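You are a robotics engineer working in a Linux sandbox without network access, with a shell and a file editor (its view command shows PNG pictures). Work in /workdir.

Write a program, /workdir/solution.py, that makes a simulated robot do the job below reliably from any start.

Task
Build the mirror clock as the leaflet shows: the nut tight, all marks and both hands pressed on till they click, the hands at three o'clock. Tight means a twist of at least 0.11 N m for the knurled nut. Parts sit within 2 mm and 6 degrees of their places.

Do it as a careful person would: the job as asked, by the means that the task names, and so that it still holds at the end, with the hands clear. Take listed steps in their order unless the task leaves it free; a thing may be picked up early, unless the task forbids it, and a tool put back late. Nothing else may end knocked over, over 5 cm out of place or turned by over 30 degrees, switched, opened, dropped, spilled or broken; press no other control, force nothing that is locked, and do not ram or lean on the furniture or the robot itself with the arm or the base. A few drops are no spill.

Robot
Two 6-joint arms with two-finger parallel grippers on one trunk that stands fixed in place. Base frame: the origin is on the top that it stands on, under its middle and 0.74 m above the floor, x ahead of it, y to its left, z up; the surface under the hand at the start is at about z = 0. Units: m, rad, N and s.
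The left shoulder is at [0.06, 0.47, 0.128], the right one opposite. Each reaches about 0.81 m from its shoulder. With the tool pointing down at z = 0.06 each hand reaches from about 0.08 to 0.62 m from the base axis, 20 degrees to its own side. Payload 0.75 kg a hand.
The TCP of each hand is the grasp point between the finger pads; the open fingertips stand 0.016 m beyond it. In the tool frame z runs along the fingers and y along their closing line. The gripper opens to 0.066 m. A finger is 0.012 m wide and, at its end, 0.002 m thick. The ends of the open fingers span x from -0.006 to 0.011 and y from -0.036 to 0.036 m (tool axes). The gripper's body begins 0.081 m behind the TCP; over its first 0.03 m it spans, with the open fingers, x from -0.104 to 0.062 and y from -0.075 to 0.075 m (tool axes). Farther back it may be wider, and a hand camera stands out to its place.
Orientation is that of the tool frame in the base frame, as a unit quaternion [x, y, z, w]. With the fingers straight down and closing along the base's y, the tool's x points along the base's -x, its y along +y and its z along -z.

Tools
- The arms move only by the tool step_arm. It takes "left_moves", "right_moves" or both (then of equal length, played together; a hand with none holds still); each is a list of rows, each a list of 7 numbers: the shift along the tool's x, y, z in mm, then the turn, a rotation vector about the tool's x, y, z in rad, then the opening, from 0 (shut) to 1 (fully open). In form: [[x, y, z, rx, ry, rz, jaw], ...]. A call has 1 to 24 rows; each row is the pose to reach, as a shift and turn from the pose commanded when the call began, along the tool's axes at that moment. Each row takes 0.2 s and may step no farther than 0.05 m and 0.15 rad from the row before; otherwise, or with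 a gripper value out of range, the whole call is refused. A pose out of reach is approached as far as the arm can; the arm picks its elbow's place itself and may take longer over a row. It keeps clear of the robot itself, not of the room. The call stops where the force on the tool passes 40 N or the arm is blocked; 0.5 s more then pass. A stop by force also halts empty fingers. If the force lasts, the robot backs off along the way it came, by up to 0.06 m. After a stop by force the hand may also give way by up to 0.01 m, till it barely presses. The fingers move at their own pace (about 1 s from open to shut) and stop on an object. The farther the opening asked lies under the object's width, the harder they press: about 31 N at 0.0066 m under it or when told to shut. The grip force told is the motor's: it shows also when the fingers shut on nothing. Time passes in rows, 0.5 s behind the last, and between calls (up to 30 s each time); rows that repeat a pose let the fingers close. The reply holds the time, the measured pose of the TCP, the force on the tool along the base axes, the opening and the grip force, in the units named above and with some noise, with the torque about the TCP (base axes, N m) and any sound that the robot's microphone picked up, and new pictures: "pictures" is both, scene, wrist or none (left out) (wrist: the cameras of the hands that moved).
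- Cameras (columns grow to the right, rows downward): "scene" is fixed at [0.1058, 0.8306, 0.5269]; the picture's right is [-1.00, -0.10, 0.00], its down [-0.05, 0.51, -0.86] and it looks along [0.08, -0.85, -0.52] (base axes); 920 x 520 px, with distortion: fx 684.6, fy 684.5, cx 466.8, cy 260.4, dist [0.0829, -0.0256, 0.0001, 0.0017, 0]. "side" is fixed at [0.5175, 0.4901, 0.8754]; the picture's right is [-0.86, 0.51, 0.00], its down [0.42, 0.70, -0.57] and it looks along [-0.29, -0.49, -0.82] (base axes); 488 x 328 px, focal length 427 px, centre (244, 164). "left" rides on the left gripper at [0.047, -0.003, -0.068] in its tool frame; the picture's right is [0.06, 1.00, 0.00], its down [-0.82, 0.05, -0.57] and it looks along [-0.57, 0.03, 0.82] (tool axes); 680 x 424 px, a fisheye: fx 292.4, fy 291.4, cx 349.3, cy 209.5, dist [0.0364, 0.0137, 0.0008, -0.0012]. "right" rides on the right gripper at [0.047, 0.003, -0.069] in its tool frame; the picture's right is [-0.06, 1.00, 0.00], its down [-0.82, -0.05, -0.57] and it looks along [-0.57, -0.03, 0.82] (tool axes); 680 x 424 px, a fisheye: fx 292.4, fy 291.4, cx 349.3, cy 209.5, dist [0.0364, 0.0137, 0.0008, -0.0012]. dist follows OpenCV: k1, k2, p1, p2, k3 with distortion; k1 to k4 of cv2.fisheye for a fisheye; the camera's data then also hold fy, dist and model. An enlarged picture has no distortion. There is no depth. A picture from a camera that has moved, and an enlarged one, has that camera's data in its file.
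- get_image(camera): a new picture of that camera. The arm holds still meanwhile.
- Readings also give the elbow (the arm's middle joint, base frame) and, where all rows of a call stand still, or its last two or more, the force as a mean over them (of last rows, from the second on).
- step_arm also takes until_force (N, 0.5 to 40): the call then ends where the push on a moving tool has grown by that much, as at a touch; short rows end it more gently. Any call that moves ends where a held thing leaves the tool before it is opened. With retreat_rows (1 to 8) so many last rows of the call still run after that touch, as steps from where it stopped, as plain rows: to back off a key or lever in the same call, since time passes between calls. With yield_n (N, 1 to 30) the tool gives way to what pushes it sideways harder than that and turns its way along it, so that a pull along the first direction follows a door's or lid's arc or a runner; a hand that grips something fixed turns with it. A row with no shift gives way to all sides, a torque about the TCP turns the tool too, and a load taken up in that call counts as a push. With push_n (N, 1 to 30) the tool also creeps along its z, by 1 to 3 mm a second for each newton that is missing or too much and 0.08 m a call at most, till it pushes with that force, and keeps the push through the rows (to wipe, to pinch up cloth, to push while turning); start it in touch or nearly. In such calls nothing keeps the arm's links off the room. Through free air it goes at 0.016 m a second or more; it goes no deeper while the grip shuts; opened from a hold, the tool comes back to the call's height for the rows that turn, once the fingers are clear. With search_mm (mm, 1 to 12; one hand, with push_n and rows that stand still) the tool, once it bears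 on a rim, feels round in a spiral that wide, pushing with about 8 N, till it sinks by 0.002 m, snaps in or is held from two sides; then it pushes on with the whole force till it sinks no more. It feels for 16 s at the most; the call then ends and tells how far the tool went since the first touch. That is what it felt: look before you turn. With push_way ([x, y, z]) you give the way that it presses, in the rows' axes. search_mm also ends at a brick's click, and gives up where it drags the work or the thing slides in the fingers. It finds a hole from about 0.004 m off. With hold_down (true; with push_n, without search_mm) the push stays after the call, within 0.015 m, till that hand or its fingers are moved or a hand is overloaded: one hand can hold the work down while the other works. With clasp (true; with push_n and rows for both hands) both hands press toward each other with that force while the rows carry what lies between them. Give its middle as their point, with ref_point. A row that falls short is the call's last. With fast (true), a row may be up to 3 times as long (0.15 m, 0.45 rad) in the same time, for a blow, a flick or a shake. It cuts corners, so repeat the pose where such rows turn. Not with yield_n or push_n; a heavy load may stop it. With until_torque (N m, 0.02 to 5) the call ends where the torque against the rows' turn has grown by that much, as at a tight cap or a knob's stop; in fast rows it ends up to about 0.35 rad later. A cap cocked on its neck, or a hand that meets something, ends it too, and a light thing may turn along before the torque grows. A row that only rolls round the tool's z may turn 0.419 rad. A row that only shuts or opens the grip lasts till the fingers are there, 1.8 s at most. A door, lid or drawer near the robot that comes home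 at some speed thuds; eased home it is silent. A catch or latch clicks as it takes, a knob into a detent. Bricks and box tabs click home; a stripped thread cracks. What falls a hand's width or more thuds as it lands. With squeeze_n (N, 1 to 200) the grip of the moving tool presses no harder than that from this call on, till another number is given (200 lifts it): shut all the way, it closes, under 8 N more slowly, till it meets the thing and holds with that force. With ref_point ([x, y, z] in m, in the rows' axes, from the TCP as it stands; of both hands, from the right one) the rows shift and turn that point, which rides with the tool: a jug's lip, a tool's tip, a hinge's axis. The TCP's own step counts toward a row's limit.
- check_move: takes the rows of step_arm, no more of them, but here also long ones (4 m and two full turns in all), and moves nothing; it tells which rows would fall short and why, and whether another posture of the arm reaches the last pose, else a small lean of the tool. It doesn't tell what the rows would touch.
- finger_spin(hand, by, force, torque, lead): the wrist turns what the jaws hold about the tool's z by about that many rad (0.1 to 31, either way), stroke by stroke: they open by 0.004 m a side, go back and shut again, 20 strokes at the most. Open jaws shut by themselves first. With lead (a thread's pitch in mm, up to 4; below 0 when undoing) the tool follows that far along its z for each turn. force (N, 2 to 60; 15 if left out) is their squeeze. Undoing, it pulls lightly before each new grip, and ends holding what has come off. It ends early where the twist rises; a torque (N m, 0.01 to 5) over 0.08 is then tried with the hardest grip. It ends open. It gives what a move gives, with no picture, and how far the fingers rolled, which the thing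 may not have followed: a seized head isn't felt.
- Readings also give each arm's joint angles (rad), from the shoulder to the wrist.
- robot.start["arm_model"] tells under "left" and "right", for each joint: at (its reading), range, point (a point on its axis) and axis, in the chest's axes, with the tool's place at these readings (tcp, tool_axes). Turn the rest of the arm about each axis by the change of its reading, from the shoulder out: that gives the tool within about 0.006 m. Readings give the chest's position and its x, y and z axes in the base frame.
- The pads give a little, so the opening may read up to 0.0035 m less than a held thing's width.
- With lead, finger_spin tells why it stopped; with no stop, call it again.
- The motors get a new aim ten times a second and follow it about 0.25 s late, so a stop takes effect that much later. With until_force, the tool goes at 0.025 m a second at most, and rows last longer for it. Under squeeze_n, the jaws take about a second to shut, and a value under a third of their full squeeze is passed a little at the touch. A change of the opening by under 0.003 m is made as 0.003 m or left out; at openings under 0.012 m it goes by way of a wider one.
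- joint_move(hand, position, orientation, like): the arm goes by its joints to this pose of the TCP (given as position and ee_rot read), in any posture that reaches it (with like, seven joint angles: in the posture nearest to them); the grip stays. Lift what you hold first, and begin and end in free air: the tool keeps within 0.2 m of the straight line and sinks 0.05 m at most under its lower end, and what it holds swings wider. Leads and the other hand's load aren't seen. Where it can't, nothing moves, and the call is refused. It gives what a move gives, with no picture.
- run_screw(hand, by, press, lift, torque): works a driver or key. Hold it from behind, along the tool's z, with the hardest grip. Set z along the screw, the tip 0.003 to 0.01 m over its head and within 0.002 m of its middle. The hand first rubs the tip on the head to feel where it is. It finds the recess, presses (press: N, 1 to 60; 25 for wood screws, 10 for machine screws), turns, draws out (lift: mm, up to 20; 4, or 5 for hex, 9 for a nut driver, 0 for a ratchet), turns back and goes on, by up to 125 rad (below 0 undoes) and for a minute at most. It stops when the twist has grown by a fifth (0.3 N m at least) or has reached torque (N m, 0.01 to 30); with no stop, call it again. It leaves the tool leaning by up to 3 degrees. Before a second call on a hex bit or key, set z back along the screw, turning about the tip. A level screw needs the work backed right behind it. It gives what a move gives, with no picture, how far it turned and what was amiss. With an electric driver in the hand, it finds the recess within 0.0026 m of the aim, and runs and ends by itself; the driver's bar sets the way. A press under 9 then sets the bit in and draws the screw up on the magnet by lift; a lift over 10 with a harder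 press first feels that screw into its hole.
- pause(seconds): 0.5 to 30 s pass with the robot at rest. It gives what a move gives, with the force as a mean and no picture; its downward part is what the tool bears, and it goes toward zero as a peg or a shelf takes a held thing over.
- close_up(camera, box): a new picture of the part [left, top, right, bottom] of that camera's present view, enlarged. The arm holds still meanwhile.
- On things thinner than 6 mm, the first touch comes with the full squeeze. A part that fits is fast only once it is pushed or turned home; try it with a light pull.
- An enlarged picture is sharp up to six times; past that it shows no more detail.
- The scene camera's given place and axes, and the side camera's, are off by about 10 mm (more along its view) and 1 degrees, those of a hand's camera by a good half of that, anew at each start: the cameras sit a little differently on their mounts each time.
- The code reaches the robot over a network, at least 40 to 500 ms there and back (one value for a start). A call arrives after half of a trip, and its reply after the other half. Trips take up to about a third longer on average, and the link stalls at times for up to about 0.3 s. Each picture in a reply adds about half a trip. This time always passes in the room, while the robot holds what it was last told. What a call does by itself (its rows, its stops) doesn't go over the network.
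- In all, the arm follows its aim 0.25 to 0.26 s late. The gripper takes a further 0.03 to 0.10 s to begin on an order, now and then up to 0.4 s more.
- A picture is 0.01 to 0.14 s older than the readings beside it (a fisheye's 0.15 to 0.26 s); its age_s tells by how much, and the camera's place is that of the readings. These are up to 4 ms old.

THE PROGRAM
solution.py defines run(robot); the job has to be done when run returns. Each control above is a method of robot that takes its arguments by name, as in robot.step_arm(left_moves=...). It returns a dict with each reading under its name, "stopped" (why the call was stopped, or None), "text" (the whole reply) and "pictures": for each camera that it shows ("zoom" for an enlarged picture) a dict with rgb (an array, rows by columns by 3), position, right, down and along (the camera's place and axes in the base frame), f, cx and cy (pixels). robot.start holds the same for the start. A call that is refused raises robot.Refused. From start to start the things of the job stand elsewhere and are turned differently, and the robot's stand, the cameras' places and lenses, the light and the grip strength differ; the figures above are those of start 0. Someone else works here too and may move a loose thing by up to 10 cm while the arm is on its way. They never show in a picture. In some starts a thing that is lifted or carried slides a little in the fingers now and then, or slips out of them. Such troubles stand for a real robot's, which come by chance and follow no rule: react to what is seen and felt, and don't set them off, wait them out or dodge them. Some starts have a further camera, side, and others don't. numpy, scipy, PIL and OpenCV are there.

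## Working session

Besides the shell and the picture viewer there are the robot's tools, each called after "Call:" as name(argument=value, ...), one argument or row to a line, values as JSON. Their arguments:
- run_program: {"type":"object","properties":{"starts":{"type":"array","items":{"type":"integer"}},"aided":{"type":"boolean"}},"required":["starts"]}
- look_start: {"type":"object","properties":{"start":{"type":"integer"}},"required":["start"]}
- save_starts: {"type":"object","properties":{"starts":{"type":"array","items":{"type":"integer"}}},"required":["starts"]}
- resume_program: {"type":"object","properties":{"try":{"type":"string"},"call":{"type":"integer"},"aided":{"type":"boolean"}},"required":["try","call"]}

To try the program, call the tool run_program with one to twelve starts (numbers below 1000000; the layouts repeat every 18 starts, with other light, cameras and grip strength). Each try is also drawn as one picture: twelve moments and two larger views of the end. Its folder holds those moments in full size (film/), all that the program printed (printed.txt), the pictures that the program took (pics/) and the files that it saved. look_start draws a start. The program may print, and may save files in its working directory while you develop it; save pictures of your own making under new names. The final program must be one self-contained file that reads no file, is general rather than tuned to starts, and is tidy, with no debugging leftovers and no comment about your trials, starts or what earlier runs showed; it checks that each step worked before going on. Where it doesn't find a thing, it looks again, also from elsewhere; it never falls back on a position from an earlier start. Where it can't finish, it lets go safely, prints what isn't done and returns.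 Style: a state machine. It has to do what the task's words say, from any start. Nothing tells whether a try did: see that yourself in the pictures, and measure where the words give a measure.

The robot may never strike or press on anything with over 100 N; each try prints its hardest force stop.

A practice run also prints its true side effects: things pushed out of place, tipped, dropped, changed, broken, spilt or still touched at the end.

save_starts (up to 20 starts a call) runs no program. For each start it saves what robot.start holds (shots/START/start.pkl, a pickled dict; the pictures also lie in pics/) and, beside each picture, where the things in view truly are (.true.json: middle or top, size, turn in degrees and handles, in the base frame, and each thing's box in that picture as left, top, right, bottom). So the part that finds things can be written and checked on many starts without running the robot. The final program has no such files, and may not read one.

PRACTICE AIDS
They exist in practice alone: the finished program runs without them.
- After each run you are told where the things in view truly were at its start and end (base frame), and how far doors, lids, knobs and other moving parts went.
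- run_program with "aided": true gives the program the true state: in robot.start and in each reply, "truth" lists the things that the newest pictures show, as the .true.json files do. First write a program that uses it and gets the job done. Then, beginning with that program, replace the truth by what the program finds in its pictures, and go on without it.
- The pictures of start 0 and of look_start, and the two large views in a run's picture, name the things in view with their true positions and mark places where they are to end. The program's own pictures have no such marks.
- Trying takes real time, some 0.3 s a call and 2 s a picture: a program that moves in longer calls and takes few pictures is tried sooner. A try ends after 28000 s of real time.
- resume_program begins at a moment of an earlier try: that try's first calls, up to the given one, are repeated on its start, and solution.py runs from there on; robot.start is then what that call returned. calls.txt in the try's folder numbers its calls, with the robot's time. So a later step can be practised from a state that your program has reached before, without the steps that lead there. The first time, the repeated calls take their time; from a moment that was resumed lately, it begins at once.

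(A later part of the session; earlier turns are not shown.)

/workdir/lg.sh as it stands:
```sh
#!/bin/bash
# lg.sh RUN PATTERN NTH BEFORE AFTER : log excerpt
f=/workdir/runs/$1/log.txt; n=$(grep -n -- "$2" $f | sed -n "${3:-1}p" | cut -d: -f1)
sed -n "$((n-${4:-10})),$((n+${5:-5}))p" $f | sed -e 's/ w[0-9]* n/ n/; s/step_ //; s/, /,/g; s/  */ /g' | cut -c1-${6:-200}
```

View /workdir/runs/019_start42/film.png

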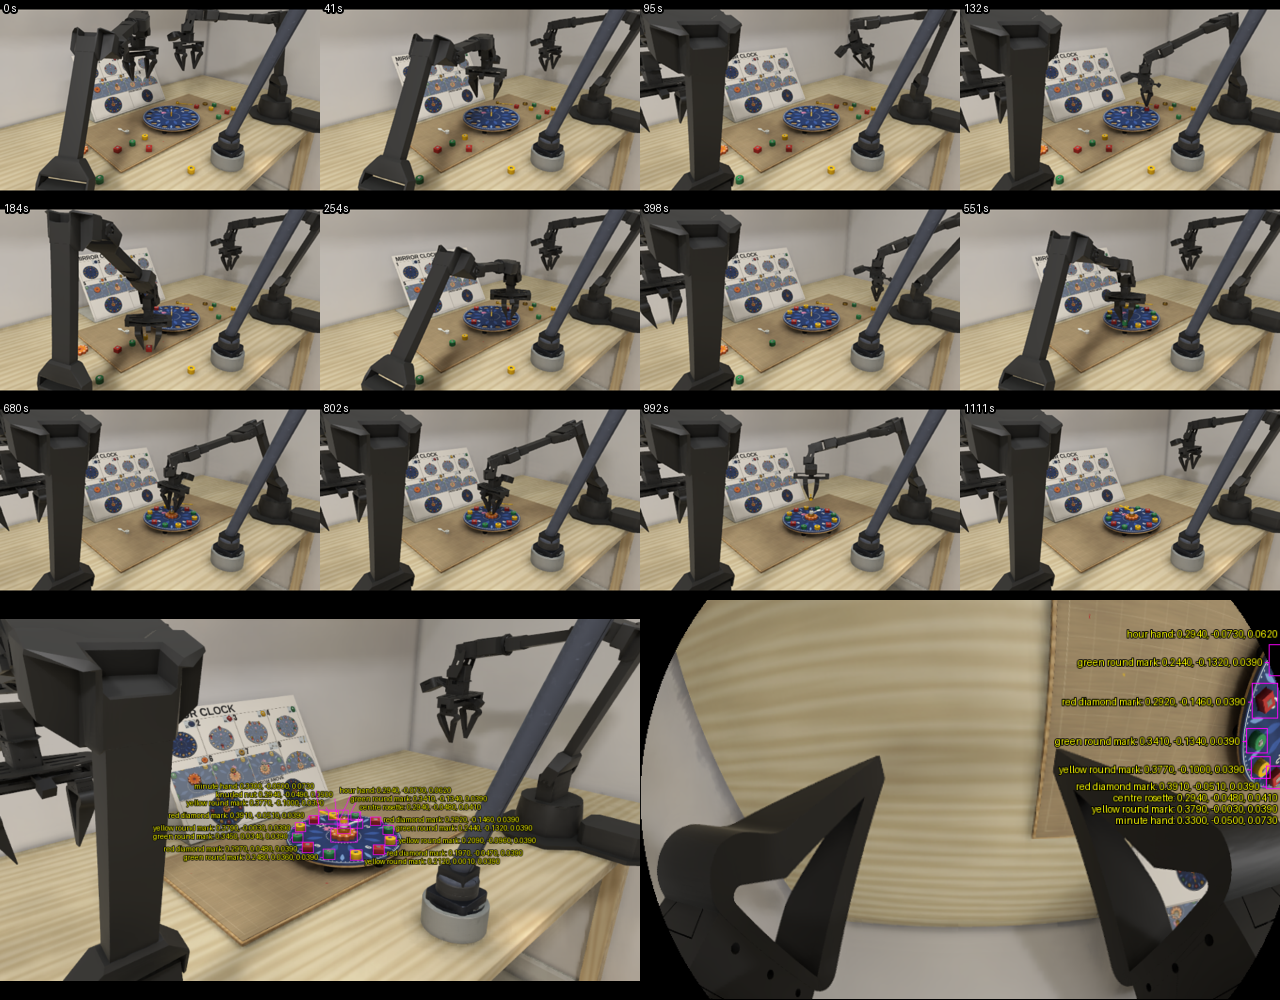

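```bash
cd /workdir; n=$(grep -n 'roll q5 -1.15' runs/019_start42/log.txt | cut -d: -f1); sed -n "$((n-16)),$((n+75))p" runs/019_start42/log.txt | sed -e 's/ w[0-9]* n/ n/; s/step_ //; s/, /,/g; s/  */ /g' | cut -c1-230
```

```text
 [638 get_image pic101]
dial [311.6,-58.3,36.7] t0.2 y-0.3
 [639 close_up pic102]
measure nut s0.91 [311.6,-58.6,47.2] t0.1 y-8.3 guess-off [0.1,-0.3,-0.4,0.4,4.2,-140.9]
seated [0.1,-0.3,0.5] t0.2 y-8.1
 [640 r t813 n2] [309.9 -63. 69.3] F [2.6,4.4,2.1] w 0.0374 0.1 
 settled off [0.6,0.7,0.5,3.9,3.5,-4.6]
 [641 r t814 n2] [309.7 -63.3 64.9] F [3.1,4.6,2.0] w 0.0374 0.1 
 [642 r t815 n2] [308.4 -64.7 61.6] F [3.3,5.9,1.0] w 0.0374 0.0 
 [643 r t816 n2] [308.9 -63.3 64.9] F [-3.8,-7.4,-1.6] w 0.0374 0.1 
 [644 r t817 n2] [309.8 -63.2 64.2] F [3.2,6.0,1.8] w 0.0374 0.1 
 settled off [0.7,0.6,0.5,13.0,-0.9,-1.7]
 [645 r t818 n1] [309.5 -63.8 64.1] F [0.8,0.8,-0.9] w 0.0241 31.8 
 [646 r t820 n3] [309.6 -63.9 64.1] F [-4.0,-5.8,7.9] w 0.0241 31.6 
 bear 4 off [0.5,-0.1,0.8,9.0,-1.8,-1.7]
 [647 r t824 n24] {'until_torque': 0.07} [311.5 -66.5 59.3] F [-0.1,0.3,-1.7] w 0.0 23.4 stopped in row 8 (right hand): the force on the tool passed its limit 
 roll q5 -1.15 torque [-0.03,0.13,-0.17]
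 [648 r t825 n1] [312.3 -67. 59.4] F [0.8,0.3,-2.8] w 0.0129 0.1 
 [649 r t826 n4] [314. -64.8 77.9] F [1.7,2.0,-5.0] w 0.0129 0.0 
 [650 joint r t827 n0] {'like': [1.035,0.494,0.0,1.37,-0.059,1.295,-1.15]} [314.3 -64.3 78.1] F [1.0,3.0,-0.6] w 0.0129 0.1 
 [651 r t829 n4] [313.6 -64.9 78.2] F [-3.2,-5.1,-1.4] w 0.0129 0.1 
 roll q5 -2.573 torque [0.0,-0.1,-0.11]
 [652 r t830 n1] [312.8 -64.8 78.2] F [-0.2,0.0,1.6] w 0.0381 0.1 
 [654 get_image pic103]
dial [301.4,-46.6,36.6] t0.2 y-2.5
 [655 close_up pic104]
measure nut s0.87 [301.3,-46.9,47.1] t0.1 y-8.9 guess-off [-0.0,-0.3,0.0,0.9,4.6,-110.1]
seated [-0.0,-0.3,0.5] t0.3 y-6.3
 [656 r t833 n3] [296.9 -53.3 67. ] F [-4.0,-6.4,1.6] w 0.0381 0.0 
 settled off [-1.0,-0.6,-1.7,0.0,1.5,-0.1]
 [657 r t834 n2] [297.9 -53.3 64.4] F [3.1,3.7,1.8] w 0.0381 0.0 
 settled off [0.2,-0.6,0.7,3.8,-5.8,-2.5]
 [658 r t836 n1] [297.6 -53.3 64.3] F [1.3,4.2,3.6] w 0.0238 32.0 
 [659 r t837 n3] [297.7 -53.3 64.3] F [-3.1,-6.0,7.3] w 0.0238 31.7 
 bear 4 off [-0.1,-0.6,1.1,3.3,-3.9,-4.4]
 [660 r t843 n23] {'until_torque': 0.14} [297.3 -51.9 64.2] F [-0.7,-2.2,7.8] w 0.0238 32.3 
 roll q5 -2.005 torque [-0.12,-0.05,0.18]
 [661 r t844 n3] [297.2 -51.8 64.1] F [3.5,7.6,2.8] w 0.0238 32.1 
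 bear 0 off [-0.1,0.1,-0.1,0.1,2.1,-3.9]
 [662 r t845 n1] [297.3 -51.6 64.1] F [2.9,4.9,-0.5] w 0.0367 0.0 
 [663 r t846 n2] [296.6 -52.7 68.4] F [-0.5,1.6,-5.9] w 0.0367 0.0 
 [664 r t848 n2] [297.4 -51.7 70.4] F [3.2,5.3,-3.4] w 0.0367 0.2 
 roll q5 -2.585 torque [0.02,0.06,-0.14]
 [665 r t849 n1] [297.2 -52.5 70.7] F [-0.4,0.3,-4.4] w 0.0367 0.1 
 [667 get_image pic105]
dial [301.4,-46.6,36.6] t0.2 y-2.5
 [668 close_up pic106]
measure nut s0.91 [301.4,-46.8,46.9] t0.1 y2.0 guess-off [0.0,-0.1,-0.1,0.3,0.5,78.4]
seated [0.0,-0.1,0.4] t0.0 y4.5
 [669 r t852 n2] [299. -52.6 69. ] F [2.5,4.4,2.2] w 0.0367 0.1 
 settled off [-0.2,-0.7,0.4,-2.9,-3.2,-1.3]
 [670 r t853 n2] [298.6 -52.8 63.8] F [2.3,5.5,2.4] w 0.0367 0.0 
 settled off [-0.5,-0.8,0.2,3.8,-5.8,-2.3]
 [671 r t854 n1] [298.6 -52.8 62.6] F [3.8,5.4,2.4] w 0.0238 31.9 
 [672 r t855 n3] [298.8 -52.8 62.7] F [-3.0,-6.6,8.2] w 0.0238 32.0 
 bear 4 off [-0.3,-0.9,-0.5,-1.1,-2.9,-2.4]
 [673 r t859 n24] {'until_torque': 0.07} [299.8 -51.7 62.1] F [1.7,4.4,3.2] w 0.0238 31.8 stopped in row 9 (right hand): the torque grew by the amount asked; th 
 roll q5 -0.946 torque [0.05,-0.11,-0.47]
 [674 r t860 n3] [299.7 -51.1 61.7] F [3.8,7.8,-5.3] w 0.0235 32.0 
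 bear 0 off [-0.1,0.7,-0.4,5.7,0.7,14.3]
 [675 r t861 n1] [300.5 -51. 63.7] F [2.3,3.6,-3.6] w 0.0367 0.0 
 [676 r t863 n3] [300.7 -49.3 80.2] F [1.9,3.4,-4.2] w 0.0367 0.1 
 [677 joint r t864 n0] {'like': [1.07,0.504,0.0,1.342,-0.049,1.3,-0.977]} [301.4 -48.8 81.2] F [1.4,2.8,0.6] w 0.0367 0.1 
 [678 r t865 n5] [301. -49.9 81. ] F [-2.8,-3.3,-0.7] w 0.0367 0.1 
 roll q5 -2.574 torque [0.12,-0.03,-0.14]
 [679 r t866 n1] [300.4 -51.3 79.9] F [-2.4,-2.2,1.7] w 0.0367 0.0 
 [681 get_image pic107]
dial [301.4,-45.8,36.2] t0.2 y-1.9
 [682 close_up pic108]
measure nut s0.89 [301.4,-46.1,46.6] t0.4 y-0.3 guess-off [0.0,-0.3,-0.0,-1.8,7.8,28.4]
seated [0.0,-0.3,0.4] t0.5 y1.6
 [683 r t869 n2] [298.7 -53.8 69.8] F [2.4,3.5,3.0] w 0.0367 0.0 
 [684 r t870 n2] [296.4 -52.9 65.5] F [4.0,6.0,0.9] w 0.0367 0.0 
 [685 r t871 n2] [297.4 -53.2 67. ] F [-1.0,-1.1,-2.2] w 0.0367 0.1 
 settled off [-0.4,-1.1,-1.1,15.0,-1.2,-3.3]
 [686 r t872 n2] [297.6 -52.9 61.3] F [2.9,6.2,0.8] w 0.0367 0.0 
 [687 r t874 n2] [297.1 -52.9 61. ] F [-5.1,-11.9,-0.6] w 0.0367 0.1 
 [688 r t875 n2] [298.1 -52. 63.1] F [-1.3,-2.3,-2.6] w 0.0367 0.0 
 settled off [0.2,-0.1,-0.1,-0.0,1.3,1.3]
 [689 r t876 n1] [298.3 -52. 63.3] F [-3.0,-3.7,0.1] w 0.0238 31.5 
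 [690 r t877 n3] [298.4 -52.1 63.2] F [2.5,2.3,9.8] w 0.0238 31.8 
 bear 4 off [0.5,-0.2,0.3,0.5,-0.6,1.4]
 [691 r t881 n23] {'until_torque': 0.14} [297.7 -52.1 62.7] F [0.1,1.9,2.4] w 0.0238 32.6 stopped in row 6 (right hand): the torque grew by the amount asked; th 
 roll q5 -2.477 torque [0.01,-0.09,-0.18]
 [692 r t882 n3] [297.7 -52. 62.9] F [0.7,1.9,-5.8] w 0.0238 32.1 
 bear 0 off [-0.1,0.2,0.2,1.6,2.2,4.5]
 [693 r t883 n1] [298.7 -51.5 63.9] F [0.9,1.7,-4.4] w 0.0367 0.1 
 [694 r t884 n3] [299.9 -48.7 81.6] F [0.3,3.6,-4.4] w 0.0367 0.1 
 [695 joint r t885 n0] {'like': [1.073,0.508,0.0,1.333,-0.049,1.312,-2.487]} [300. -49. 82.] F [0.7,-0.3,-0.7] w 0.0367 0.0 
== check r nut t885 call695 w2726
== choose r nut t885 call695 w2726
 grasp l c4.6 [357.5,144.4,12.6] t11.5 y0.0 head0.83 w0.0165 held [-1.3,0.0,-3.4] t11.5 y0.0
```

```bash
cd /workdir; for d in runs/019_*; do echo "$(basename $d): $(grep -A1 '^seated\|roll q5' $d/log.txt >/dev/null; sed -n '/== screw/,/== look . hour/p' $d/log.txt | grep '^seated\|until_torque' | sed -e 's/^seated \[[^,]*, [^,]*, \([^]]*\)\].*/| \1/' -e 's/.*n\([0-9]*\)\] {.until_torque.: \([0-9.]*\)}.* w \([0-9.]*\) [0-9.]* *\(stopped in row [0-9]*\)\?.*/\2 \3 \4/; s/stopped in row /S/; s/0\.0//g' | tr '\n' ' ' | sed 's/  */ /g')"; done
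```

```text
019_start36: | 4.8 7 242 | 4.3 7 242 | 3.7 7 237 | 3.0 7 237 | 2.4 7 237 | 1.8 7 238 | 0.9 7 238 | 0.5 7 238 S7 | 0.6 0.14 237 S11 
019_start37: | 4.9 7 238 | 4.4 7 238 | 3.7 7 238 | 3.0 7 238 | 2.4 7 238 | 1.9 7 234 | 1.2 7 238 | 0.5 7 238 S7 | 0.4 0.14 238 S10 
019_start38: | 5.0 7 236 | 4.3 7 238 | 3.5 7 238 | 3.1 7 238 | 2.4 7 239 | 1.7 7 241 | 1.1 7 241 | 0.4 7 236 S9 | 0.3 0.14 238 S7 
019_start39: | 5.0 7 237 | 4.2 7 237 | 3.7 7 237 | 2.9 7 237 | 2.4 7 237 | 1.8 7 237 | 1.1 7 237 | 0.5 7 241 S8 | 0.5 0.14 237 S7 
019_start40: | 4.9 7 241 | 4.2 7 241 | 3.7 7 238 | 2.9 7 234 | 2.2 7 234 | 1.6 7 234 | 1.2 7 238 | 0.3 7 234 S8 | 0.3 0.14 238 S3 
019_start41: | 5.0 7 238 | 4.4 7 238 | 3.8 7 238 | 3.1 7 238 | 2.5 7 238 | 1.9 7 238 | 1.2 7 238 | 0.6 7 242 S8 | 0.9 0.14 238 S7 
019_start42: | 5.0 7 238 | 4.4 7 238 | 2.7 7 241 | 3.0 7 241 | 2.3 7 241 | 1.7 7 241 | 0.9 7 241 | 0.5 7 S8 | 0.5 0.14 238 | 0.4 7 238 S9 | 0.4 0.14 238 S6 
019_start43: | 5.0 7 235 | 4.3 7 237 | 3.7 7 237 | 3.0 7 238 | 2.1 7 238 | 1.8 7 238 | 1.0 7 238 | 0.3 7 238 S7 | 0.4 0.14 237 S6 
019_start44: | 5.1 7 237 | 4.4 7 237 | 3.8 7 237 | 3.1 7 237 | 2.4 7 24 | 1.8 7 24 | 1.3 7 243 | 0.6 7 24 S7 | 0.5 0.14 237 S5 
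019_start45: | 5.1 7 236 | 4.4 7 236 | 3.9 7 236 | 3.1 7 239 | 2.4 7 239 | 1.8 7 239 | 1.3 7 239 | 0.6 7 242 S7 | 0.6 0.14 236 S3 
019_start46: | 5.0 7 238 | 4.3 7 238 | 3.6 7 238 | 3.0 7 238 | 2.4 7 238 | 1.8 7 238 | 1.1 7 238 | 0.4 7 239 S8 | 0.4 0.14 238 S10 
019_start47: | 5.0 7 238 | 4.2 7 236 | 3.8 7 236 | 3.0 7 238 | 2.4 7 238 | 1.8 7 238 | 1.0 7 238 | 0.3 7 236 S7 | 0.3 0.14 236 S10 
```

```bash
cd /workdir; for s in 41 45; do echo "--- $s"; ./lg.sh 019_start$s 'did not close' 1 26 22 190 | grep -v 'settled\|get_image\|close_up'; done; for d in runs/01[6-9]_*; do echo -n "$(grep -o 'w 0.02[0-9]* [0-9.]*' $d/log.txt | awk '$3>15{print $3}' | sort -n | awk '{a[NR]=$1} END{print a[int(NR/2)]}') "; done
```

```text
--- 41
glance r1[341,-171] r1[214,-187] g1[194,-126] g1[272,-243] y1[408,-154] y2[273,-189] y2[319,-304] y2[204,-286] things 16
 [52 r t92 n12] [ 240.4 -323.1 210.6] F [6.0,5.8,3.0] w 0.0659 0.2 
glance r1[338,-170] g1[269,-241] g1[193,-126] y1[407,-161] y2[316,-306] y2[202,-284] things 16
 [55 r t96 n10] [ 272.7 -360.7 216.5] F [6.4,4.1,3.0] w 0.0659 0.3 
glance r1[335,-170] g1[268,-241] y1[406,-163] y2[269,-189] y2[316,-307] things 16
== choose r t96 call57 w231
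 grasp l c19.0 [214.5,-188.9,14.5] t28.6 y-90.0 head-0.23 w0.02 held [-5.8,0.0,-6.5] t28.6 y90.0
 grasp r c0.1 [214.5,-187.0,14.0] t0.0 y90.0 head0.50 w0.02 held [0.0,0.0,-8.0] t0.0 y-90.0
== look r red mark at 3 t96 call57 w231 at [214.5,-187.0,14.0]
 [58 r t101 n11] [ 220. -192.8 82.3] F [1.6,-0.3,3.3] w 0.0659 0.1 
glance r1[214,-187] g1[197,-126] g1[273,-242] y2[273,-188] y2[316,-303] things 16
recognise red mark s0.89 [213.4,-188.1,8.3] t0.0 y57.6
== pick r red mark at 3 t101 call61 w246
 grasp r c0.0 [213.4,-188.1,16.3] t0.0 y57.6 head-0.07 w0.02 held [-0.0,0.0,-8.0] t0.0 y-0.0
 [62 r t105 n4] [ 223.4 -181.5 50.7] F [1.1,0.2,3.0] w 0.0331 0.0 
 [63 r t106 n2] [ 221.4 -182.6 43.2] F [2.5,4.7,-0.4] w 0.0331 0.0 
 [64 r t107 n2] [ 222.1 -181.4 33.9] F [-1.3,-7.7,1.7] w 0.0331 0.1 
 [65 r t108 n2] [ 221.3 -182.7 32.1] F [2.5,5.8,-1.0] w 0.0331 0.0 
 [66 r t110 n1] [ 221.4 -182.3 32. ] F [2.2,3.4,0.4] w 0.0 25.6 
!! pick Trouble('the fingers did not close on the part')
red mark at 3,pick: the fingers did not close on the part
== recover r red mark at 3 t110 call66 w258
 [67 r t111 n1] [ 221.3 -182.3 31.7] F [3.3,4.5,0.3] w 0.0129 0.1 
 [68 r t112 n3] [ 221.7 -183.4 51.4] F [-0.2,0.1,-6.4] w 0.0129 0.2 
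 [69 r t114 n7] [ 216. -193.1 138.4] F [0.9,0.7,-4.0] w 0.0655 0.0 
glance r1[342,-171] r1[225,-241] g1[272,-243] g1[195,-127] y1[414,-160] y2[273,-190] y2[317,-304] y2[206,-286] w1[364,36] things 18
 [72 r t120 n13] [ 223.3 -195.9 139.9] F [-2.0,-2.4,-2.0] w 0.0655 0.1 
glance r1[341,-171] r1[224,-241] g1[194,-127] g1[272,-242] y2[272,156] y2[272,-189] y1[408,-161] things 19
== choose r red mark at 3 t120 call74 w282
 no grasp
 grasp r c0.6 [223.8,-240.6,14.0] t5.7 y0.0 head-0.95 w0.02 held [1.2,0.0,-7.9] t5.7 y0.0
== look r red mark at 3 t120 call74 w282 at [224.2,-240.6,14.0]
 [75 r t124 n8] [ 228.9 -245.5 83.9] F [-1.5,0.7,3.9] w 0.0655 0.0 
glance r1[341,-168] r1[223,-239] g1[272,-241] y2[272,-187] y2[315,-304] y2[204,-285] things 19
recognise red mark s0.91 [221.9,-240.0,8.1] t0.1 y62.6
== pick r red mark at 3 t124 call78 w293
 grasp r c0.9 [221.9,-240.0,16.1] t0.1 y-27.4 head-1.44 w0.02 held [0.0,-0.0,-8.0] t0.0 y90.0
 [79 r t130 n15] [ 224.1 -236.6 83.3] F [-3.0,-6.7,-0.9] w 0.0655 0.0 
--- 45
 bear 4 off [-0.5,0.2,0.4,-7.8,-3.5,-0.8]
 [427 l t587 n3] [356.9 119.5 65.7] F [-0.3,-0.9,15.6] w 0.0115 0.0 
 bear 9 off [-0.5,0.1,0.2,-2.6,-1.3,-1.5]
 [428 l t588 n3] [356.7 118.9 64.6] F [-3.5,3.1,18.2] w 0.0115 0.5 ['heard: snap']
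 bear 14 off [-0.7,-0.4,-0.9,-1.8,0.4,-1.5]
 [429 l t590 n3] [356.9 119. 65. ] F [-2.7,3.2,-0.6] w 0.0115 0.0 
 bear 0 off [-0.5,-0.3,-0.5,-0.7,-2.1,-1.4]
 [430 l t591 n3] [356.4 119.9 71.4] F [-0.2,-0.2,-5.8] w 0.0115 0.0 
== check l green mark at 10 t591 call430 w1669
== choose l green mark at 10 t591 call430 w1669
 grasp l c3.6 [195.8,422.7,14.3] t22.9 y-20.0 head-0.01 w0.022 held [4.7,0.0,-7.1] t22.9 y20.0
 no grasp
== look l green mark at 8 t591 call431 w1670 at [197.3,422.2,14.0]
 [433 l t596 n18] [200.2 416.8 82.3] F [2.4,1.7,4.1] w 0.066 0.1 
glance o1[430,349] g1[196,422] things 9
recognise green mark s0.94 [196.0,422.0,1.5] t0.1 y-2.3
== pick l green mark at 8 t596 call436 w1685
 grasp l c3.9 [194.6,422.6,9.8] t22.9 y-22.3 head-0.05 w0.022 held [4.7,-0.0,-7.0] t23.0 y20.0
 [438 l t601 n5] [208. 413. 39.1] F [1.1,-0.6,4.1] w 0.035 0.1 
 [439 l t602 n2] [206.2 415.3 33.2] F [4.6,-1.3,0.9] w 0.035 0.0 
 [440 l t603 n2] [202.6 415.8 24.2] F [2.0,-1.5,4.4] w 0.035 0.1 
 [441 l t604 n1] [201.8 416.1 23.6] F [2.4,-0.3,3.7] w 0.0 25.5 
!! pick Trouble('the fingers did not close on the part')
green mark at 8,pick: the fingers did not close on the part
== recover l green mark at 8 t604 call441 w1696
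 [442 l t606 n1] [201.4 416.2 23.3] F [0.7,-0.5,3.6] w 0.013 0.0 
 [443 l t607 n3] [201.7 415.7 45.5] F [-0.7,3.0,-5.3] w 0.013 0.1 
 [445 l t610 n10] [186.5 426.9 142. ] F [1.9,-3.4,3.8] w 0.0657 0.1 
glance g1[245,439] w1[333,237] things 10
 [449 l t617 n21] [182.4 416. 140.9] F [3.3,-3.2,3.5] w 0.0657 0.1 
glance o1[431,364] g1[244,437] things 10
== choose l green mark at 8 t617 call451 w1723
 grasp l c0.0 [244.6,438.6,14.0] t0.0 y-10.0 head-0.01 w0.022 held [0.0,0.0,-8.0] t0.0 y10.0
 no grasp
== look l green mark at 8 t617 call452 w1724 at [244.6,438.6,14.0]
 [454 l t622 n9] [235.7 437.9 82. ] F [1.1,-2.7,2.9] w 0.0657 0.1 
glance o1[428,350] g1[245,438] w1[343,229] things 10
recognise green mark s0.98 [246.5,437.5,0.6] t0.2 y2.9
== pick l green mark at 8 t622 call457 w1735
 grasp l c0.0 [246.5,437.4,8.6] t0.1 y-7.1 head0.05 w0.022 held [-0.0,-0.0,-8.0] t0.1 y10.0
 [459 l t626 n4] [248.8 435.6 42.2] F [1.5,0.1,4.1] w 0.0347 0.0 
30.0 32.9 32.0 33.0 33.0 30.0 33.0 32.9 33.0  32.9 31.0                     33.0 33.0 29.0 33.0 33.0 33.0 32.0 33.0 33.0 33.0 31.9 33.0 
```

```bash
cd /workdir; n=$(grep -n 'does not come to rest' runs/019_start44/log.txt | head -1| cut -d: -f1);  sed -n "$((n-75)),$((n+110))p" runs/019_start44/log.txt | grep -v '^  \[\|settled' | cut -c1-170
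```

```text
   bear 0 off [-0.7, -1.4, -0.5, -4.3, -1.0, -2.7]
== check r red mark at 3 t150 call94 w392
== choose r red mark at 3 t150 call94 w392
  grasp l c12.9 [342.3, -126.9, 14.3] t22.9 y90.0 head2.70 w0.02 held [4.7, 0.0, -7.1] t22.9 y-90.0
  grasp r c0.5 [342.3, -125.3, 14.0] t0.0 y0.0 head-0.88 w0.02 held [0.0, 0.0, -8.0] t0.0 y0.0
== look r red mark at 6 t150 call94 w392 at [342.3, -125.3, 14.0]
glance y1[385,-148] w1[306,85] things 18
glance g1[218,-289] y2[261,-195] y2[306,-261] things 18
glance y1[380,-148] y2[269,201] y2[307,-261] w1[333,223] things 17
glance r1[245,-149] g1[181,-108] y2[276,150] y1[385,-148] things 19
== choose r red mark at 6 t170 call108 w447
  grasp l c3.0 [64.1, 152.0, 14.0] t0.0 y-90.0 head-0.01 w0.02 held [0.0, 0.0, -8.0] t0.0 y90.0
  grasp r c24.7 [64.1, 153.2, 14.2] t17.2 y90.0 head0.01 w0.02 held [-3.5, 0.0, -7.5] t17.2 y-90.0
== look l red mark at 9 t175 call109 w455 at [64.1, 152.0, 14.0]
glance r1[63,154] y2[279,182] things 19
recognise red mark s0.87 [63.3, 152.9, 2.0] t0.1 y27.6
== pick l red mark at 9 t180 call113 w473
  grasp l c3.1 [63.2, 152.9, 10.0] t0.0 y-62.4 head0.47 w0.02 held [0.0, 0.0, -8.0] t0.1 y90.0
measure red mark s0.93 [63.2, 153.2, 2.0] t0.5 y27.7 guess-off [0.0, 0.3, 0.0, -6.1, -2.0, 1.3]
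  grasp l c3.1 [63.1, 153.3, 10.0] t0.1 y-62.3 head0.47 w0.02 held [0.1, 0.0, -8.0] t0.4 y90.0
== carry l red mark at 9 t193 call122 w502
seating [306.6, 132.4, 39.5] t0.6 y-45.6
dial [303.8, 35.3, 36.2] t0.0 y-1.5
measure red mark s0.93 [303.2, 135.0, 48.0] t0.9 y44.6 guess-off [-0.1, 0.5, -0.6, 18.9, 2.1, 4.1]
held [-1.9, -0.1, -8.2] t0.6 y90.2
seating [305.0, 131.0, 39.4] t0.6 y-136.7
dial [304.2, 34.6, 36.5] t0.1 y-1.4
measure red mark s0.93 [308.3, 131.3, 49.2] t0.2 y-46.3 guess-off [-0.1, -0.1, 0.3, -5.5, 2.1, -2.6]
held [-1.8, -0.1, -8.0] t0.4 y90.1
seating [307.8, 132.9, 39.4] t0.3 y43.5
dial [303.1, 35.1, 36.3] t0.1 y-1.4
measure red mark s0.90 [304.2, 130.2, 50.2] t0.5 y133.4 guess-off [0.2, -0.2, -0.4, -5.2, -10.0, 0.4]
held [-1.6, 0.0, -8.4] t0.3 y90.1
seating [306.6, 130.9, 39.8] t0.4 y-46.5
dial [303.8, 35.1, 36.3] t0.0 y-1.4
measure red mark s0.93 [306.1, 132.4, 50.2] t0.5 y44.3 guess-off [-0.2, 0.2, 0.3, 6.2, 10.9, 3.2]
held [-1.8, -0.1, -8.1] t0.5 y90.3
!! carry Trouble('the part does not come to rest over its seat')
red mark at 9, carry: the part does not come to rest over its seat
== recover l red mark at 9 t218 call139 w594
== carry l red mark at 9 t222 call140 w598
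seating [305.1, 130.8, 39.4] t0.5 y-136.7
dial [304.1, 34.7, 36.7] t0.0 y-1.4
measure red mark s0.93 [308.3, 131.8, 48.6] t0.5 y-46.0 guess-off [-0.1, 0.1, 0.2, -0.6, -0.8, -4.0]
held [-1.9, -0.2, -8.0] t0.4 y90.1
seating [307.7, 133.0, 39.6] t0.4 y43.5
dial [303.3, 35.2, 36.2] t0.1 y-1.4
measure red mark s0.90 [304.2, 130.6, 49.4] t0.7 y133.1 guess-off [0.3, -0.2, -0.4, -9.7, -9.9, 1.2]
held [-1.7, 0.1, -8.4] t0.4 y90.1
seating [304.4, 131.0, 39.7] t0.5 y-136.6
dial [304.0, 34.7, 36.4] t0.1 y-1.4
measure red mark s0.94 [306.3, 133.3, 49.6] t0.8 y-45.9 guess-off [-0.3, 0.1, 0.6, 9.6, 8.6, -3.5]
held [-1.8, -0.2, -7.8] t0.4 y89.9
seating [307.5, 133.0, 39.1] t0.3 y43.6
dial [303.4, 35.1, 36.3] t0.1 y-1.4
measure red mark s0.91 [303.7, 130.7, 48.0] t0.4 y133.5 guess-off [0.2, -0.2, -0.5, -7.0, -8.4, 3.6]
held [-1.6, 0.0, -8.3] t0.3 y90.1
!! carry Trouble('the part does not come to rest over its seat')
red mark at 9, carry: the part does not come to rest over its seat
== recover l red mark at 9 t253 call159 w701
== carry l red mark at 9 t257 call160 w704
seating [304.6, 131.0, 39.7] t0.4 y-136.6
dial [304.0, 34.8, 36.6] t0.1 y-1.4
measure red mark s0.94 [306.5, 132.8, 49.9] t0.7 y-46.4 guess-off [-0.2, 0.2, 0.4, 6.5, 8.7, -3.7]
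held [-1.8, -0.2, -7.9] t0.4 y89.9
seating [307.6, 133.1, 39.4] t0.3 y43.6
dial [303.6, 35.0, 36.3] t0.1 y-1.4
measure red mark s0.90 [304.7, 129.5, 50.3] t0.2 y133.3 guess-off [0.2, -0.1, -0.5, -3.1, -8.4, 3.1]
held [-1.7, 0.0, -8.4] t0.3 y90.1
seating [304.8, 130.8, 39.8] t0.4 y-136.5
dial [304.1, 34.7, 36.6] t0.1 y-1.4
measure red mark s0.94 [307.3, 132.8, 49.4] t0.5 y-46.1 guess-off [-0.2, 0.2, 0.4, 4.7, 8.6, -1.7]
held [-1.9, -0.1, -8.0] t0.4 y90.0
seating [307.8, 133.0, 39.6] t0.4 y43.6
dial [303.4, 34.8, 36.2] t0.1 y-1.4
measure red mark s0.90 [304.7, 129.0, 49.1] t0.3 y133.1 guess-off [0.2, -0.3, -0.3, -6.7, -6.6, 0.3]
held [-1.6, 0.1, -8.3] t0.2 y90.0
!! carry Trouble('the part does not come to rest over its seat')
red mark at 9, carry: the part does not come to rest over its seat
== recover l red mark at 9 t291 call180 w797
== set_down l red mark at 9 t295 call181 w801
spot [254.7, 63.7, 44.6] t0.0 y-60.0 part [254.0, 65.1, 36.4] t0.2 y30.0
dial [303.8, 35.4, 36.8] t0.0 y-1.4
measure red mark s0.94 [255.2, 66.1, 49.6] t0.4 y30.4 guess-off [-0.1, 0.3, 0.2, 7.3, -0.6, 2.6]
held [-1.9, -0.0, -8.1] t0.5 y90.2
spot [255.3, 64.1, 45.0] t0.0 y-60.0 part [254.3, 65.8, 37.0] t0.5 y30.2
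   bear 2.5 off [-1.4, 4.6, -0.4, 7.9, 3.7, -1.0]
   bear 2.5 off [-1.4, 4.6, -0.5, 9.6, 2.7, -3.7]
   bear 0 off [0.1, -0.1, 0.1, 0.0, -0.0, -0.0]
== choose l red mark at 9 t309 call191 w838
  grasp l c3.0 [253.0, 70.2, 44.5] t0.4 y-60.0 head0.07 w0.02 held [-0.2, -0.0, -8.0] t1.0 y90.0
  grasp r c13.4 [253.6, 70.7, 44.5] t11.5 y29.9 head-0.71 w0.02 held [-2.3, -0.0, -7.8] t11.1 y-0.0
== look l red mark at 9 t309 call191 w838 at [253.0, 70.3, 44.5]
glance r1[248,-156] r1[254,67] y2[306,-262] y1[379,-151] things 19
recognise red mark s0.93 [252.8, 70.0, 37.7] t0.1 y30.2
== pick l red mark at 9 t311 call195 w847
  grasp l c3.0 [252.8, 70.0, 45.7] t0.0 y-59.8 head0.08 w0.02 held [0.0, -0.0, -8.0] t0.1 y90.0
```

```bash
cd /workdir; grep -v '^  \[\|settled\|glance\|^dial\|bear' runs/019_start47/log.txt | sed -n '/== choose/,$p' | grep -v '^== choose\|^== check\|^seat\|^measure\|no grasp' | cut -c1-150 | awk 'NR<=175'
```

```text
  grasp r c0.2 [213.9, -340.8, 14.0] t0.0 y0.0 head-0.70 w0.02 held [0.0, 0.0, -8.0] t0.0 y0.0
== look r red mark at 3 t92 call59 w213 at [213.9, -340.8, 14.0]
recognise red mark s0.91 [213.1, -339.8, 8.6] t0.1 y57.0
== pick r red mark at 3 t96 call64 w222
  grasp r c0.0 [213.0, -339.9, 16.6] t0.0 y57.0 head0.29 w0.02 held [0.0, 0.0, -8.0] t0.1 y0.0
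== carry r red mark at 3 t104 call70 w235
held [1.5, 0.0, -6.8] t0.5 y-0.0
== insert r red mark at 3 t107 call74 w251
== press r red mark at 3 t126 call88 w311
  grasp r c0.2 [353.6, -270.9, 14.0] t0.0 y0.0 head-0.60 w0.02 held [0.0, 0.0, -8.0] t0.0 y0.0
== look r red mark at 12 t139 call99 w349 at [353.6, -270.9, 14.0]
recognise red mark s0.90 [346.4, -274.5, 8.5] t0.2 y39.0
== pick r red mark at 12 t141 call103 w359
  grasp r c0.0 [346.4, -274.6, 16.5] t0.1 y39.0 head0.08 w0.02 held [0.0, -0.0, -8.0] t0.2 y-0.0
== carry r red mark at 12 t149 call108 w375
held [-0.1, 0.1, -7.8] t0.9 y0.0
== insert r red mark at 12 t152 call112 w392
== press r red mark at 12 t164 call121 w430
  grasp l c0.3 [160.9, 94.4, 14.0] t5.7 y-90.0 head-0.26 w0.02 held [-1.2, 0.0, -7.9] t5.7 y90.0
  grasp r c0.9 [160.9, 95.6, 14.1] t11.5 y90.0 head0.18 w0.02 held [-2.4, 0.0, -7.8] t11.5 y-90.0
== look l red mark at 9 t180 call132 w480 at [160.9, 94.8, 14.0]
recognise red mark s0.85 [167.7, 92.4, 5.5] t43.3 y57.0
== pick l red mark at 9 t185 call136 w495
  grasp l c4.9 [162.1, 96.0, 10.6] t22.9 y-33.0 head0.73 w0.02 held [4.2, 0.0, -7.2] t20.4 y90.0
  grasp l c4.9 [161.3, 98.0, 11.6] t22.9 y-33.6 head0.72 w0.02 held [4.1, 0.0, -7.3] t20.2 y90.0
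== carry l red mark at 9 t197 call145 w519
held [3.7, -0.0, -5.8] t19.4 y89.5
== insert l red mark at 9 t202 call149 w541
  grasp l c3.0 [272.5, 181.0, 14.2] t17.2 y-90.0 head-0.63 w0.02 held [-3.5, 0.0, -7.5] t17.2 y90.0
  grasp r c20.5 [272.5, 184.4, 14.7] t34.4 y90.0 head0.31 w0.02 held [-6.8, 0.0, -5.9] t34.4 y-90.0
== look l red mark at 6 t215 call159 w577 at [272.5, 182.2, 14.0]
recognise red mark s0.92 [268.1, 181.2, 9.2] t0.4 y18.1
== pick l red mark at 6 t220 call163 w592
  grasp l c2.9 [268.5, 180.1, 17.4] t17.2 y-71.9 head-0.31 w0.02 held [-3.5, 0.0, -7.5] t16.8 y90.0
  grasp l c2.8 [269.3, 180.0, 16.7] t17.2 y-71.9 head-0.31 w0.02 held [-3.6, -0.0, -7.4] t17.5 y90.0
== carry l red mark at 6 t232 call173 w616
held [-4.8, 0.4, -5.8] t18.0 y90.2
held [-4.8, 0.4, -5.7] t17.8 y90.1
== insert l red mark at 6 t239 call181 w644
== press l red mark at 6 t250 call189 w672
  grasp l c0.4 [113.5, 110.7, 14.0] t5.7 y-80.0 head0.03 w0.022 held [-1.2, 0.0, -7.9] t5.7 y80.0
  grasp r c1.1 [113.5, 111.8, 14.1] t11.5 y80.0 head-0.08 w0.022 held [-2.4, 0.0, -7.8] t11.5 y-80.0
== look l yellow mark at 7 t261 call198 w698 at [113.4, 111.0, 14.0]
recognise yellow mark s0.98 [114.1, 110.3, 0.3] t0.1 y-0.6
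== pick l yellow mark at 7 t265 call202 w711
  grasp l c0.4 [114.2, 109.9, 8.3] t5.7 y-80.6 head0.02 w0.022 held [-1.2, 0.0, -7.9] t5.8 y80.0
== carry l yellow mark at 7 t273 call207 w722
held [-4.2, 0.3, -7.6] t7.6 y80.7
== insert l yellow mark at 7 t276 call211 w736
  grasp l c4.0 [270.8, 55.3, 14.3] t22.9 y-60.0 head0.05 w0.022 held [-4.7, 0.0, -7.1] t22.9 y60.0
  grasp r c0.6 [270.2, 57.0, 14.0] t5.7 y70.0 head0.03 w0.022 held [-1.2, 0.0, -7.9] t5.7 y-70.0
== look r yellow mark at 11 t295 call222 w777 at [270.1, 56.6, 14.0]
recognise yellow mark s0.98 [271.2, 61.8, 9.3] t0.1 y-2.4
== pick r yellow mark at 11 t300 call226 w790
  grasp r c0.9 [271.4, 62.2, 17.3] t5.7 y67.6 head-0.01 w0.022 held [-1.2, 0.0, -7.9] t5.9 y-70.0
== carry r yellow mark at 11 t309 call231 w801
held [-2.9, -0.0, -7.4] t6.9 y-70.9
== insert r yellow mark at 11 t312 call235 w816
== press r yellow mark at 11 t327 call247 w859
  grasp r c25.1 [172.6, -465.9, 14.7] t34.4 y0.0 head-0.04 w0.022 held [6.8, 0.0, -5.9] t34.4 y0.0
== look r yellow mark at 1 t339 call258 w899 at [174.9, -465.9, 14.0]
recognise yellow mark s0.88 [176.0, -473.4, 12.5] t89.7 y99.6
recognise yellow mark s0.82 [172.8, -458.5, 11.3] t90.1 y-86.2
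== pick r yellow mark at 1 t360 call270 w953
!! pick Trouble('the part is out of reach')
yellow mark at 1, pick: the part is out of reach
== recover r yellow mark at 1 t360 call312 w1055
  grasp r c0.0 [273.6, -340.6, 14.0] t0.0 y30.0 head-0.02 w0.022 held [-0.0, 0.0, -8.0] t0.0 y-30.0
== look r yellow mark at 1 t383 call324 w1086 at [273.6, -340.6, 14.0]
recognise yellow mark s0.98 [269.8, -342.6, 9.2] t0.0 y-3.5
== pick r yellow mark at 1 t387 call329 w1097
  grasp r c0.0 [269.8, -342.6, 17.2] t0.0 y26.5 head-0.08 w0.022 held [0.0, 0.0, -8.0] t0.0 y-30.0
== carry r yellow mark at 1 t397 call335 w1112
held [1.4, -0.0, -7.8] t1.1 y-29.2
== insert r yellow mark at 1 t400 call339 w1125
  grasp r c0.0 [329.6, -452.5, 14.0] t0.0 y0.0 head-0.06 w0.022 held [0.0, 0.0, -8.0] t0.0 y0.0
== look r yellow mark at 5 t411 call347 w1151 at [329.6, -452.5, 14.0]
recognise nut s0.80 [331.1, -451.6, 7.4] t36.6 y-4.7
  grasp r c3.5 [386.0, -307.5, 14.0] t0.0 y90.0 head1.11 w0.022 held [0.0, 0.0, -8.0] t0.0 y-90.0
== look r yellow mark at 5 t415 call351 w1161 at [386.0, -307.5, 14.0]
recognise minute hand s0.95 [387.6, -301.0, 9.2] t0.1 y-80.1
  grasp r c56.9 [171.6, -466.7, 8.0] t34.4 y7.4 head0.10 w0.016 held [0.0, 8.0, 4.0] t90.0 y-59.2
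== look r yellow mark at 5 t420 call356 w1171 at [173.8, -466.4, 11.3]
recognise yellow mark s0.87 [174.2, -457.4, 12.8] t90.4 y-63.4
recognise yellow mark s0.81 [174.2, -458.4, 11.1] t89.8 y-83.8
== pick r yellow mark at 5 t436 call370 w1203
  grasp r c143.6 [179.0, -465.9, 7.8] t34.4 y5.8 head0.07 w0.016711602317481034 held [-5.2, 8.0, 0.4] t88.7 y-55.7
  grasp r c55.6 [173.1, -466.0, 8.1] t34.4 y6.9 head0.08 w0.016 held [0.0, 8.0, 4.0] t90.0 y-56.8
== carry r yellow mark at 5 t468 call426 w1340
== set_down r yellow mark at 5 t468 call426 w1340
spot [305.3, -168.0, 46.3] t0.0 y45.0 part [299.2, -162.8, 47.5] t90.0 y-11.8
held [-0.7, 7.9, 1.3] t89.5 y-62.4
spot [276.7, -159.4, 46.3] t0.0 y45.0 part [270.6, -154.3, 47.7] t89.5 y-17.4
  grasp l c50.1 [278.2, -166.1, 45.0] t34.4 y-45.2 head0.45 w0.022 held [-10.0, -0.0, 10.7] t123.8 y30.0
  grasp r c23.7 [275.0, -162.8, 45.0] t34.4 y-46.4 head-1.77 w0.022 held [-9.8, 0.0, -2.9] t55.0 y30.0
== look r yellow mark at 5 t484 call437 w1402 at [273.9, -161.5, 48.3]
recognise yellow mark s0.82 [270.0, -154.2, 47.7] t90.6 y-38.6
recognise yellow mark s0.88 [270.1, -154.1, 48.2] t89.1 y-37.6
== pick r yellow mark at 5 t492 call445 w1428
  grasp r c23.6 [276.8, -161.1, 45.1] t34.4 y-46.5 head-1.77 w0.022 held [-9.8, 0.0, -2.9] t54.7 y10.0
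  grasp r c23.8 [277.8, -162.5, 45.0] t34.4 y-46.0 head-1.76 w0.022 held [-9.9, 0.0, -2.8] t55.5 y10.0
== carry r yellow mark at 5 t506 call456 w1456
== set_down r yellow mark at 5 t506 call456 w1456
spot [307.1, -154.3, 49.2] t34.4 y45.0 part [303.2, -158.1, 40.5] t21.1 y55.0
held [-9.6, -0.0, -5.5] t56.0 y9.9
spot [306.0, -167.3, 50.3] t34.4 y45.0 part [302.6, -170.7, 40.4] t21.6 y54.9
  grasp l c29.5 [303.1, -172.1, 47.5] t31.5 y139.4 head-2.64 w0.022 held [4.7, 0.0, -7.0] t23.0 y-80.0
  grasp r c0.8 [302.5, -170.6, 47.0] t11.5 y44.8 head-0.11 w0.022 held [-2.2, -0.0, -7.8] t10.7 y10.0
== look r yellow mark at 5 t524 call469 w1509 at [302.0, -171.1, 47.2]
recognise yellow mark s0.98 [299.5, -172.9, 37.0] t0.0 y-3.4
== pick r yellow mark at 5 t526 call473 w1519
  grasp r c0.1 [299.5, -173.0, 45.0] t0.0 y76.6 head0.44 w0.022 held [0.0, -0.0, -8.0] t0.0 y-80.0
  grasp r c0.1 [299.1, -173.2, 45.1] t0.0 y75.4 head0.42 w0.022 held [0.0, 0.0, -8.0] t0.0 y-80.0
== carry r yellow mark at 5 t539 call482 w1539
held [0.2, 0.1, -8.3] t1.2 y-80.9
held [0.3, 0.1, -8.4] t1.5 y-82.8
== insert r yellow mark at 5 t544 call490 w1561
  grasp r c0.5 [230.2, -466.7, 14.0] t5.7 y0.0 head-0.02 w0.022 held [1.2, 0.0, -7.9] t5.7 y0.0
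== look r green mark at 2 t554 call498 w1587 at [230.6, -466.7, 14.0]
recognise green mark s0.76 [229.5, -459.1, 12.4] t89.8 y-81.9
recognise green mark s0.87 [228.8, -459.3, 10.8] t90.0 y-95.8
== pick r green mark at 2 t565 call508 w1613
  grasp r c29.6 [227.8, -470.0, 9.0] t36.4 y83.0 head1.45 w0.022 held [9.9, 0.0, -4.5] t55.6 y-170.0
  grasp r c29.7 [227.8, -470.5, 8.8] t36.4 y82.9 head1.45 w0.022 held [9.9, -0.0, -4.4] t56.0 y-170.0
== carry r green mark at 2 t577 call523 w1639
== set_down r green mark at 2 t577 call523 w1639
spot [254.1, -141.9, 47.8] t34.4 y60.0 part [257.6, -135.9, 40.5] t21.6 y-110.0
held [10.2, -0.0, -2.0] t56.3 y-170.3
spot [253.3, -143.0, 47.7] t34.4 y60.0 part [257.0, -136.7, 40.4] t21.9 y-110.3
  grasp l c21.4 [253.8, -141.2, 47.2] t23.2 y-112.1 head-0.69 w0.022 held [-8.4, -0.0, -4.5] t44.7 y-0.0
  grasp r c1.1 [254.5, -139.0, 46.9] t11.5 y59.3 head-0.00 w0.022 held [2.2, 0.0, -7.8] t10.6 y-170.0
== look r green mark at 2 t593 call535 w1685 at [254.9, -138.4, 47.2]
recognise green mark s0.98 [258.0, -136.6, 37.4] t0.0 y-2.9
== pick r green mark at 2 t596 call539 w1695
  grasp r c0.5 [257.9, -136.6, 45.4] t0.0 y57.1 head-0.04 w0.022 held [0.0, 0.0, -8.0] t0.0 y-60.0
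== carry r green mark at 2 t604 call544 w1710
held [-0.9, -0.1, -6.9] t0.5 y-59.7
held [-0.9, -0.1, -6.8] t0.5 y-59.8
== insert r green mark at 2 t610 call552 w1735
  grasp r c0.0 [209.3, -267.2, 14.0] t0.0 y50.0 head-0.06 w0.022 held [0.0, -0.0, -8.0] t0.0 y-50.0
== look r green mark at 4 t624 call562 w1774 at [209.3, -267.2, 14.0]
recognise green mark s0.98 [211.1, -269.9, 8.9] t0.0 y-1.9
== pick r green mark at 4 t627 call567 w1786
  grasp r c0.0 [211.1, -269.9, 16.9] t0.0 y48.1 head-0.08 w0.022 held [0.0, 0.0, -8.0] t0.0 y-50.0
== carry r green mark at 4 t636 call573 w1802
held [0.5, -0.1, -7.0] t1.5 y-50.2
== insert r green mark at 4 t638 call577 w1815
  grasp l c0.2 [267.8, 117.2, 14.0] t0.0 y-60.0 head-0.01 w0.022 held [0.0, 0.0, -8.0] t0.0 y60.0
  grasp r c3.1 [268.2, 118.3, 14.2] t17.2 y70.0 head-0.01 w0.022 held [-3.5, 0.0, -7.5] t17.2 y-70.0
== look l green mark at 8 t660 call590 w1885 at [267.8, 117.2, 14.0]
  grasp l c0.2 [214.3, 204.7, 14.0] t0.0 y-60.0 head-0.00 w0.022 held [0.0, 0.0, -8.0] t0.0 y60.0
  grasp r c20.4 [214.7, 207.0, 14.7] t34.4 y80.0 head0.05 w0.022 held [-6.8, 0.0, -5.9] t34.4 y-80.0
== look l green mark at 8 t681 call604 w1939 at [214.3, 204.7, 14.0]
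recognise green mark s0.98 [216.0, 206.0, 9.1] t0.0 y-2.4
== pick l green mark at 8 t685 call608 w1950
  grasp l c0.2 [216.0, 206.0, 17.1] t0.0 y-62.4 head-0.05 w0.022 held [-0.0, 0.0, -8.0] t0.0 y60.0
== carry l green mark at 8 t693 call613 w1964
held [-1.6, 0.3, -8.7] t0.9 y60.8
== insert l green mark at 8 t697 call617 w1981
  grasp l c2.1 [308.8, 163.6, 14.1] t11.5 y-50.0 head0.02 w0.022 held [-2.4, -0.0, -7.8] t11.5 y50.0
  grasp r c19.4 [309.0, 166.3, 14.7] t34.4 y70.0 head0.02 w0.022 held [-6.8, -0.0, -5.9] t34.4 y-70.0
== look l green mark at 10 t710 call627 w2022 at [308.3, 164.2, 14.0]
recognise green mark s0.98 [305.4, 163.7, 10.0] t0.0 y0.9
== pick l green mark at 10 t714 call631 w2035
  grasp l c2.1 [305.9, 163.1, 18.1] t11.5 y-49.1 head0.04 w0.022 held [-2.4, 0.0, -7.8] t11.4 y50.0
== carry l green mark at 10 t724 call638 w2057
held [-2.2, 0.4, -6.7] t11.6 y50.4
== insert l green mark at 10 t727 call642 w2077
== press l green mark at 10 t743 call653 w2155
  grasp l c12.0 [427.5, 197.1, 12.5] t0.0 y-36.0 head0.01 w0.0523 held [-0.0, 0.0, -3.5] t0.0 y36.0
== look l rosette t755 call663 w2205 at [427.5, 197.1, 14.0]
recognise rosette s0.90 [424.8, 196.8, 11.2] t0.2 y22.3
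== pick l rosette t758 call667 w2222
  grasp l c12.0 [424.8, 196.9, 14.7] t0.1 y-49.7 head-0.22 w0.0523 held [0.0, 0.0, -3.5] t0.2 y72.0
== carry l rosette t767 call672 w2242
```

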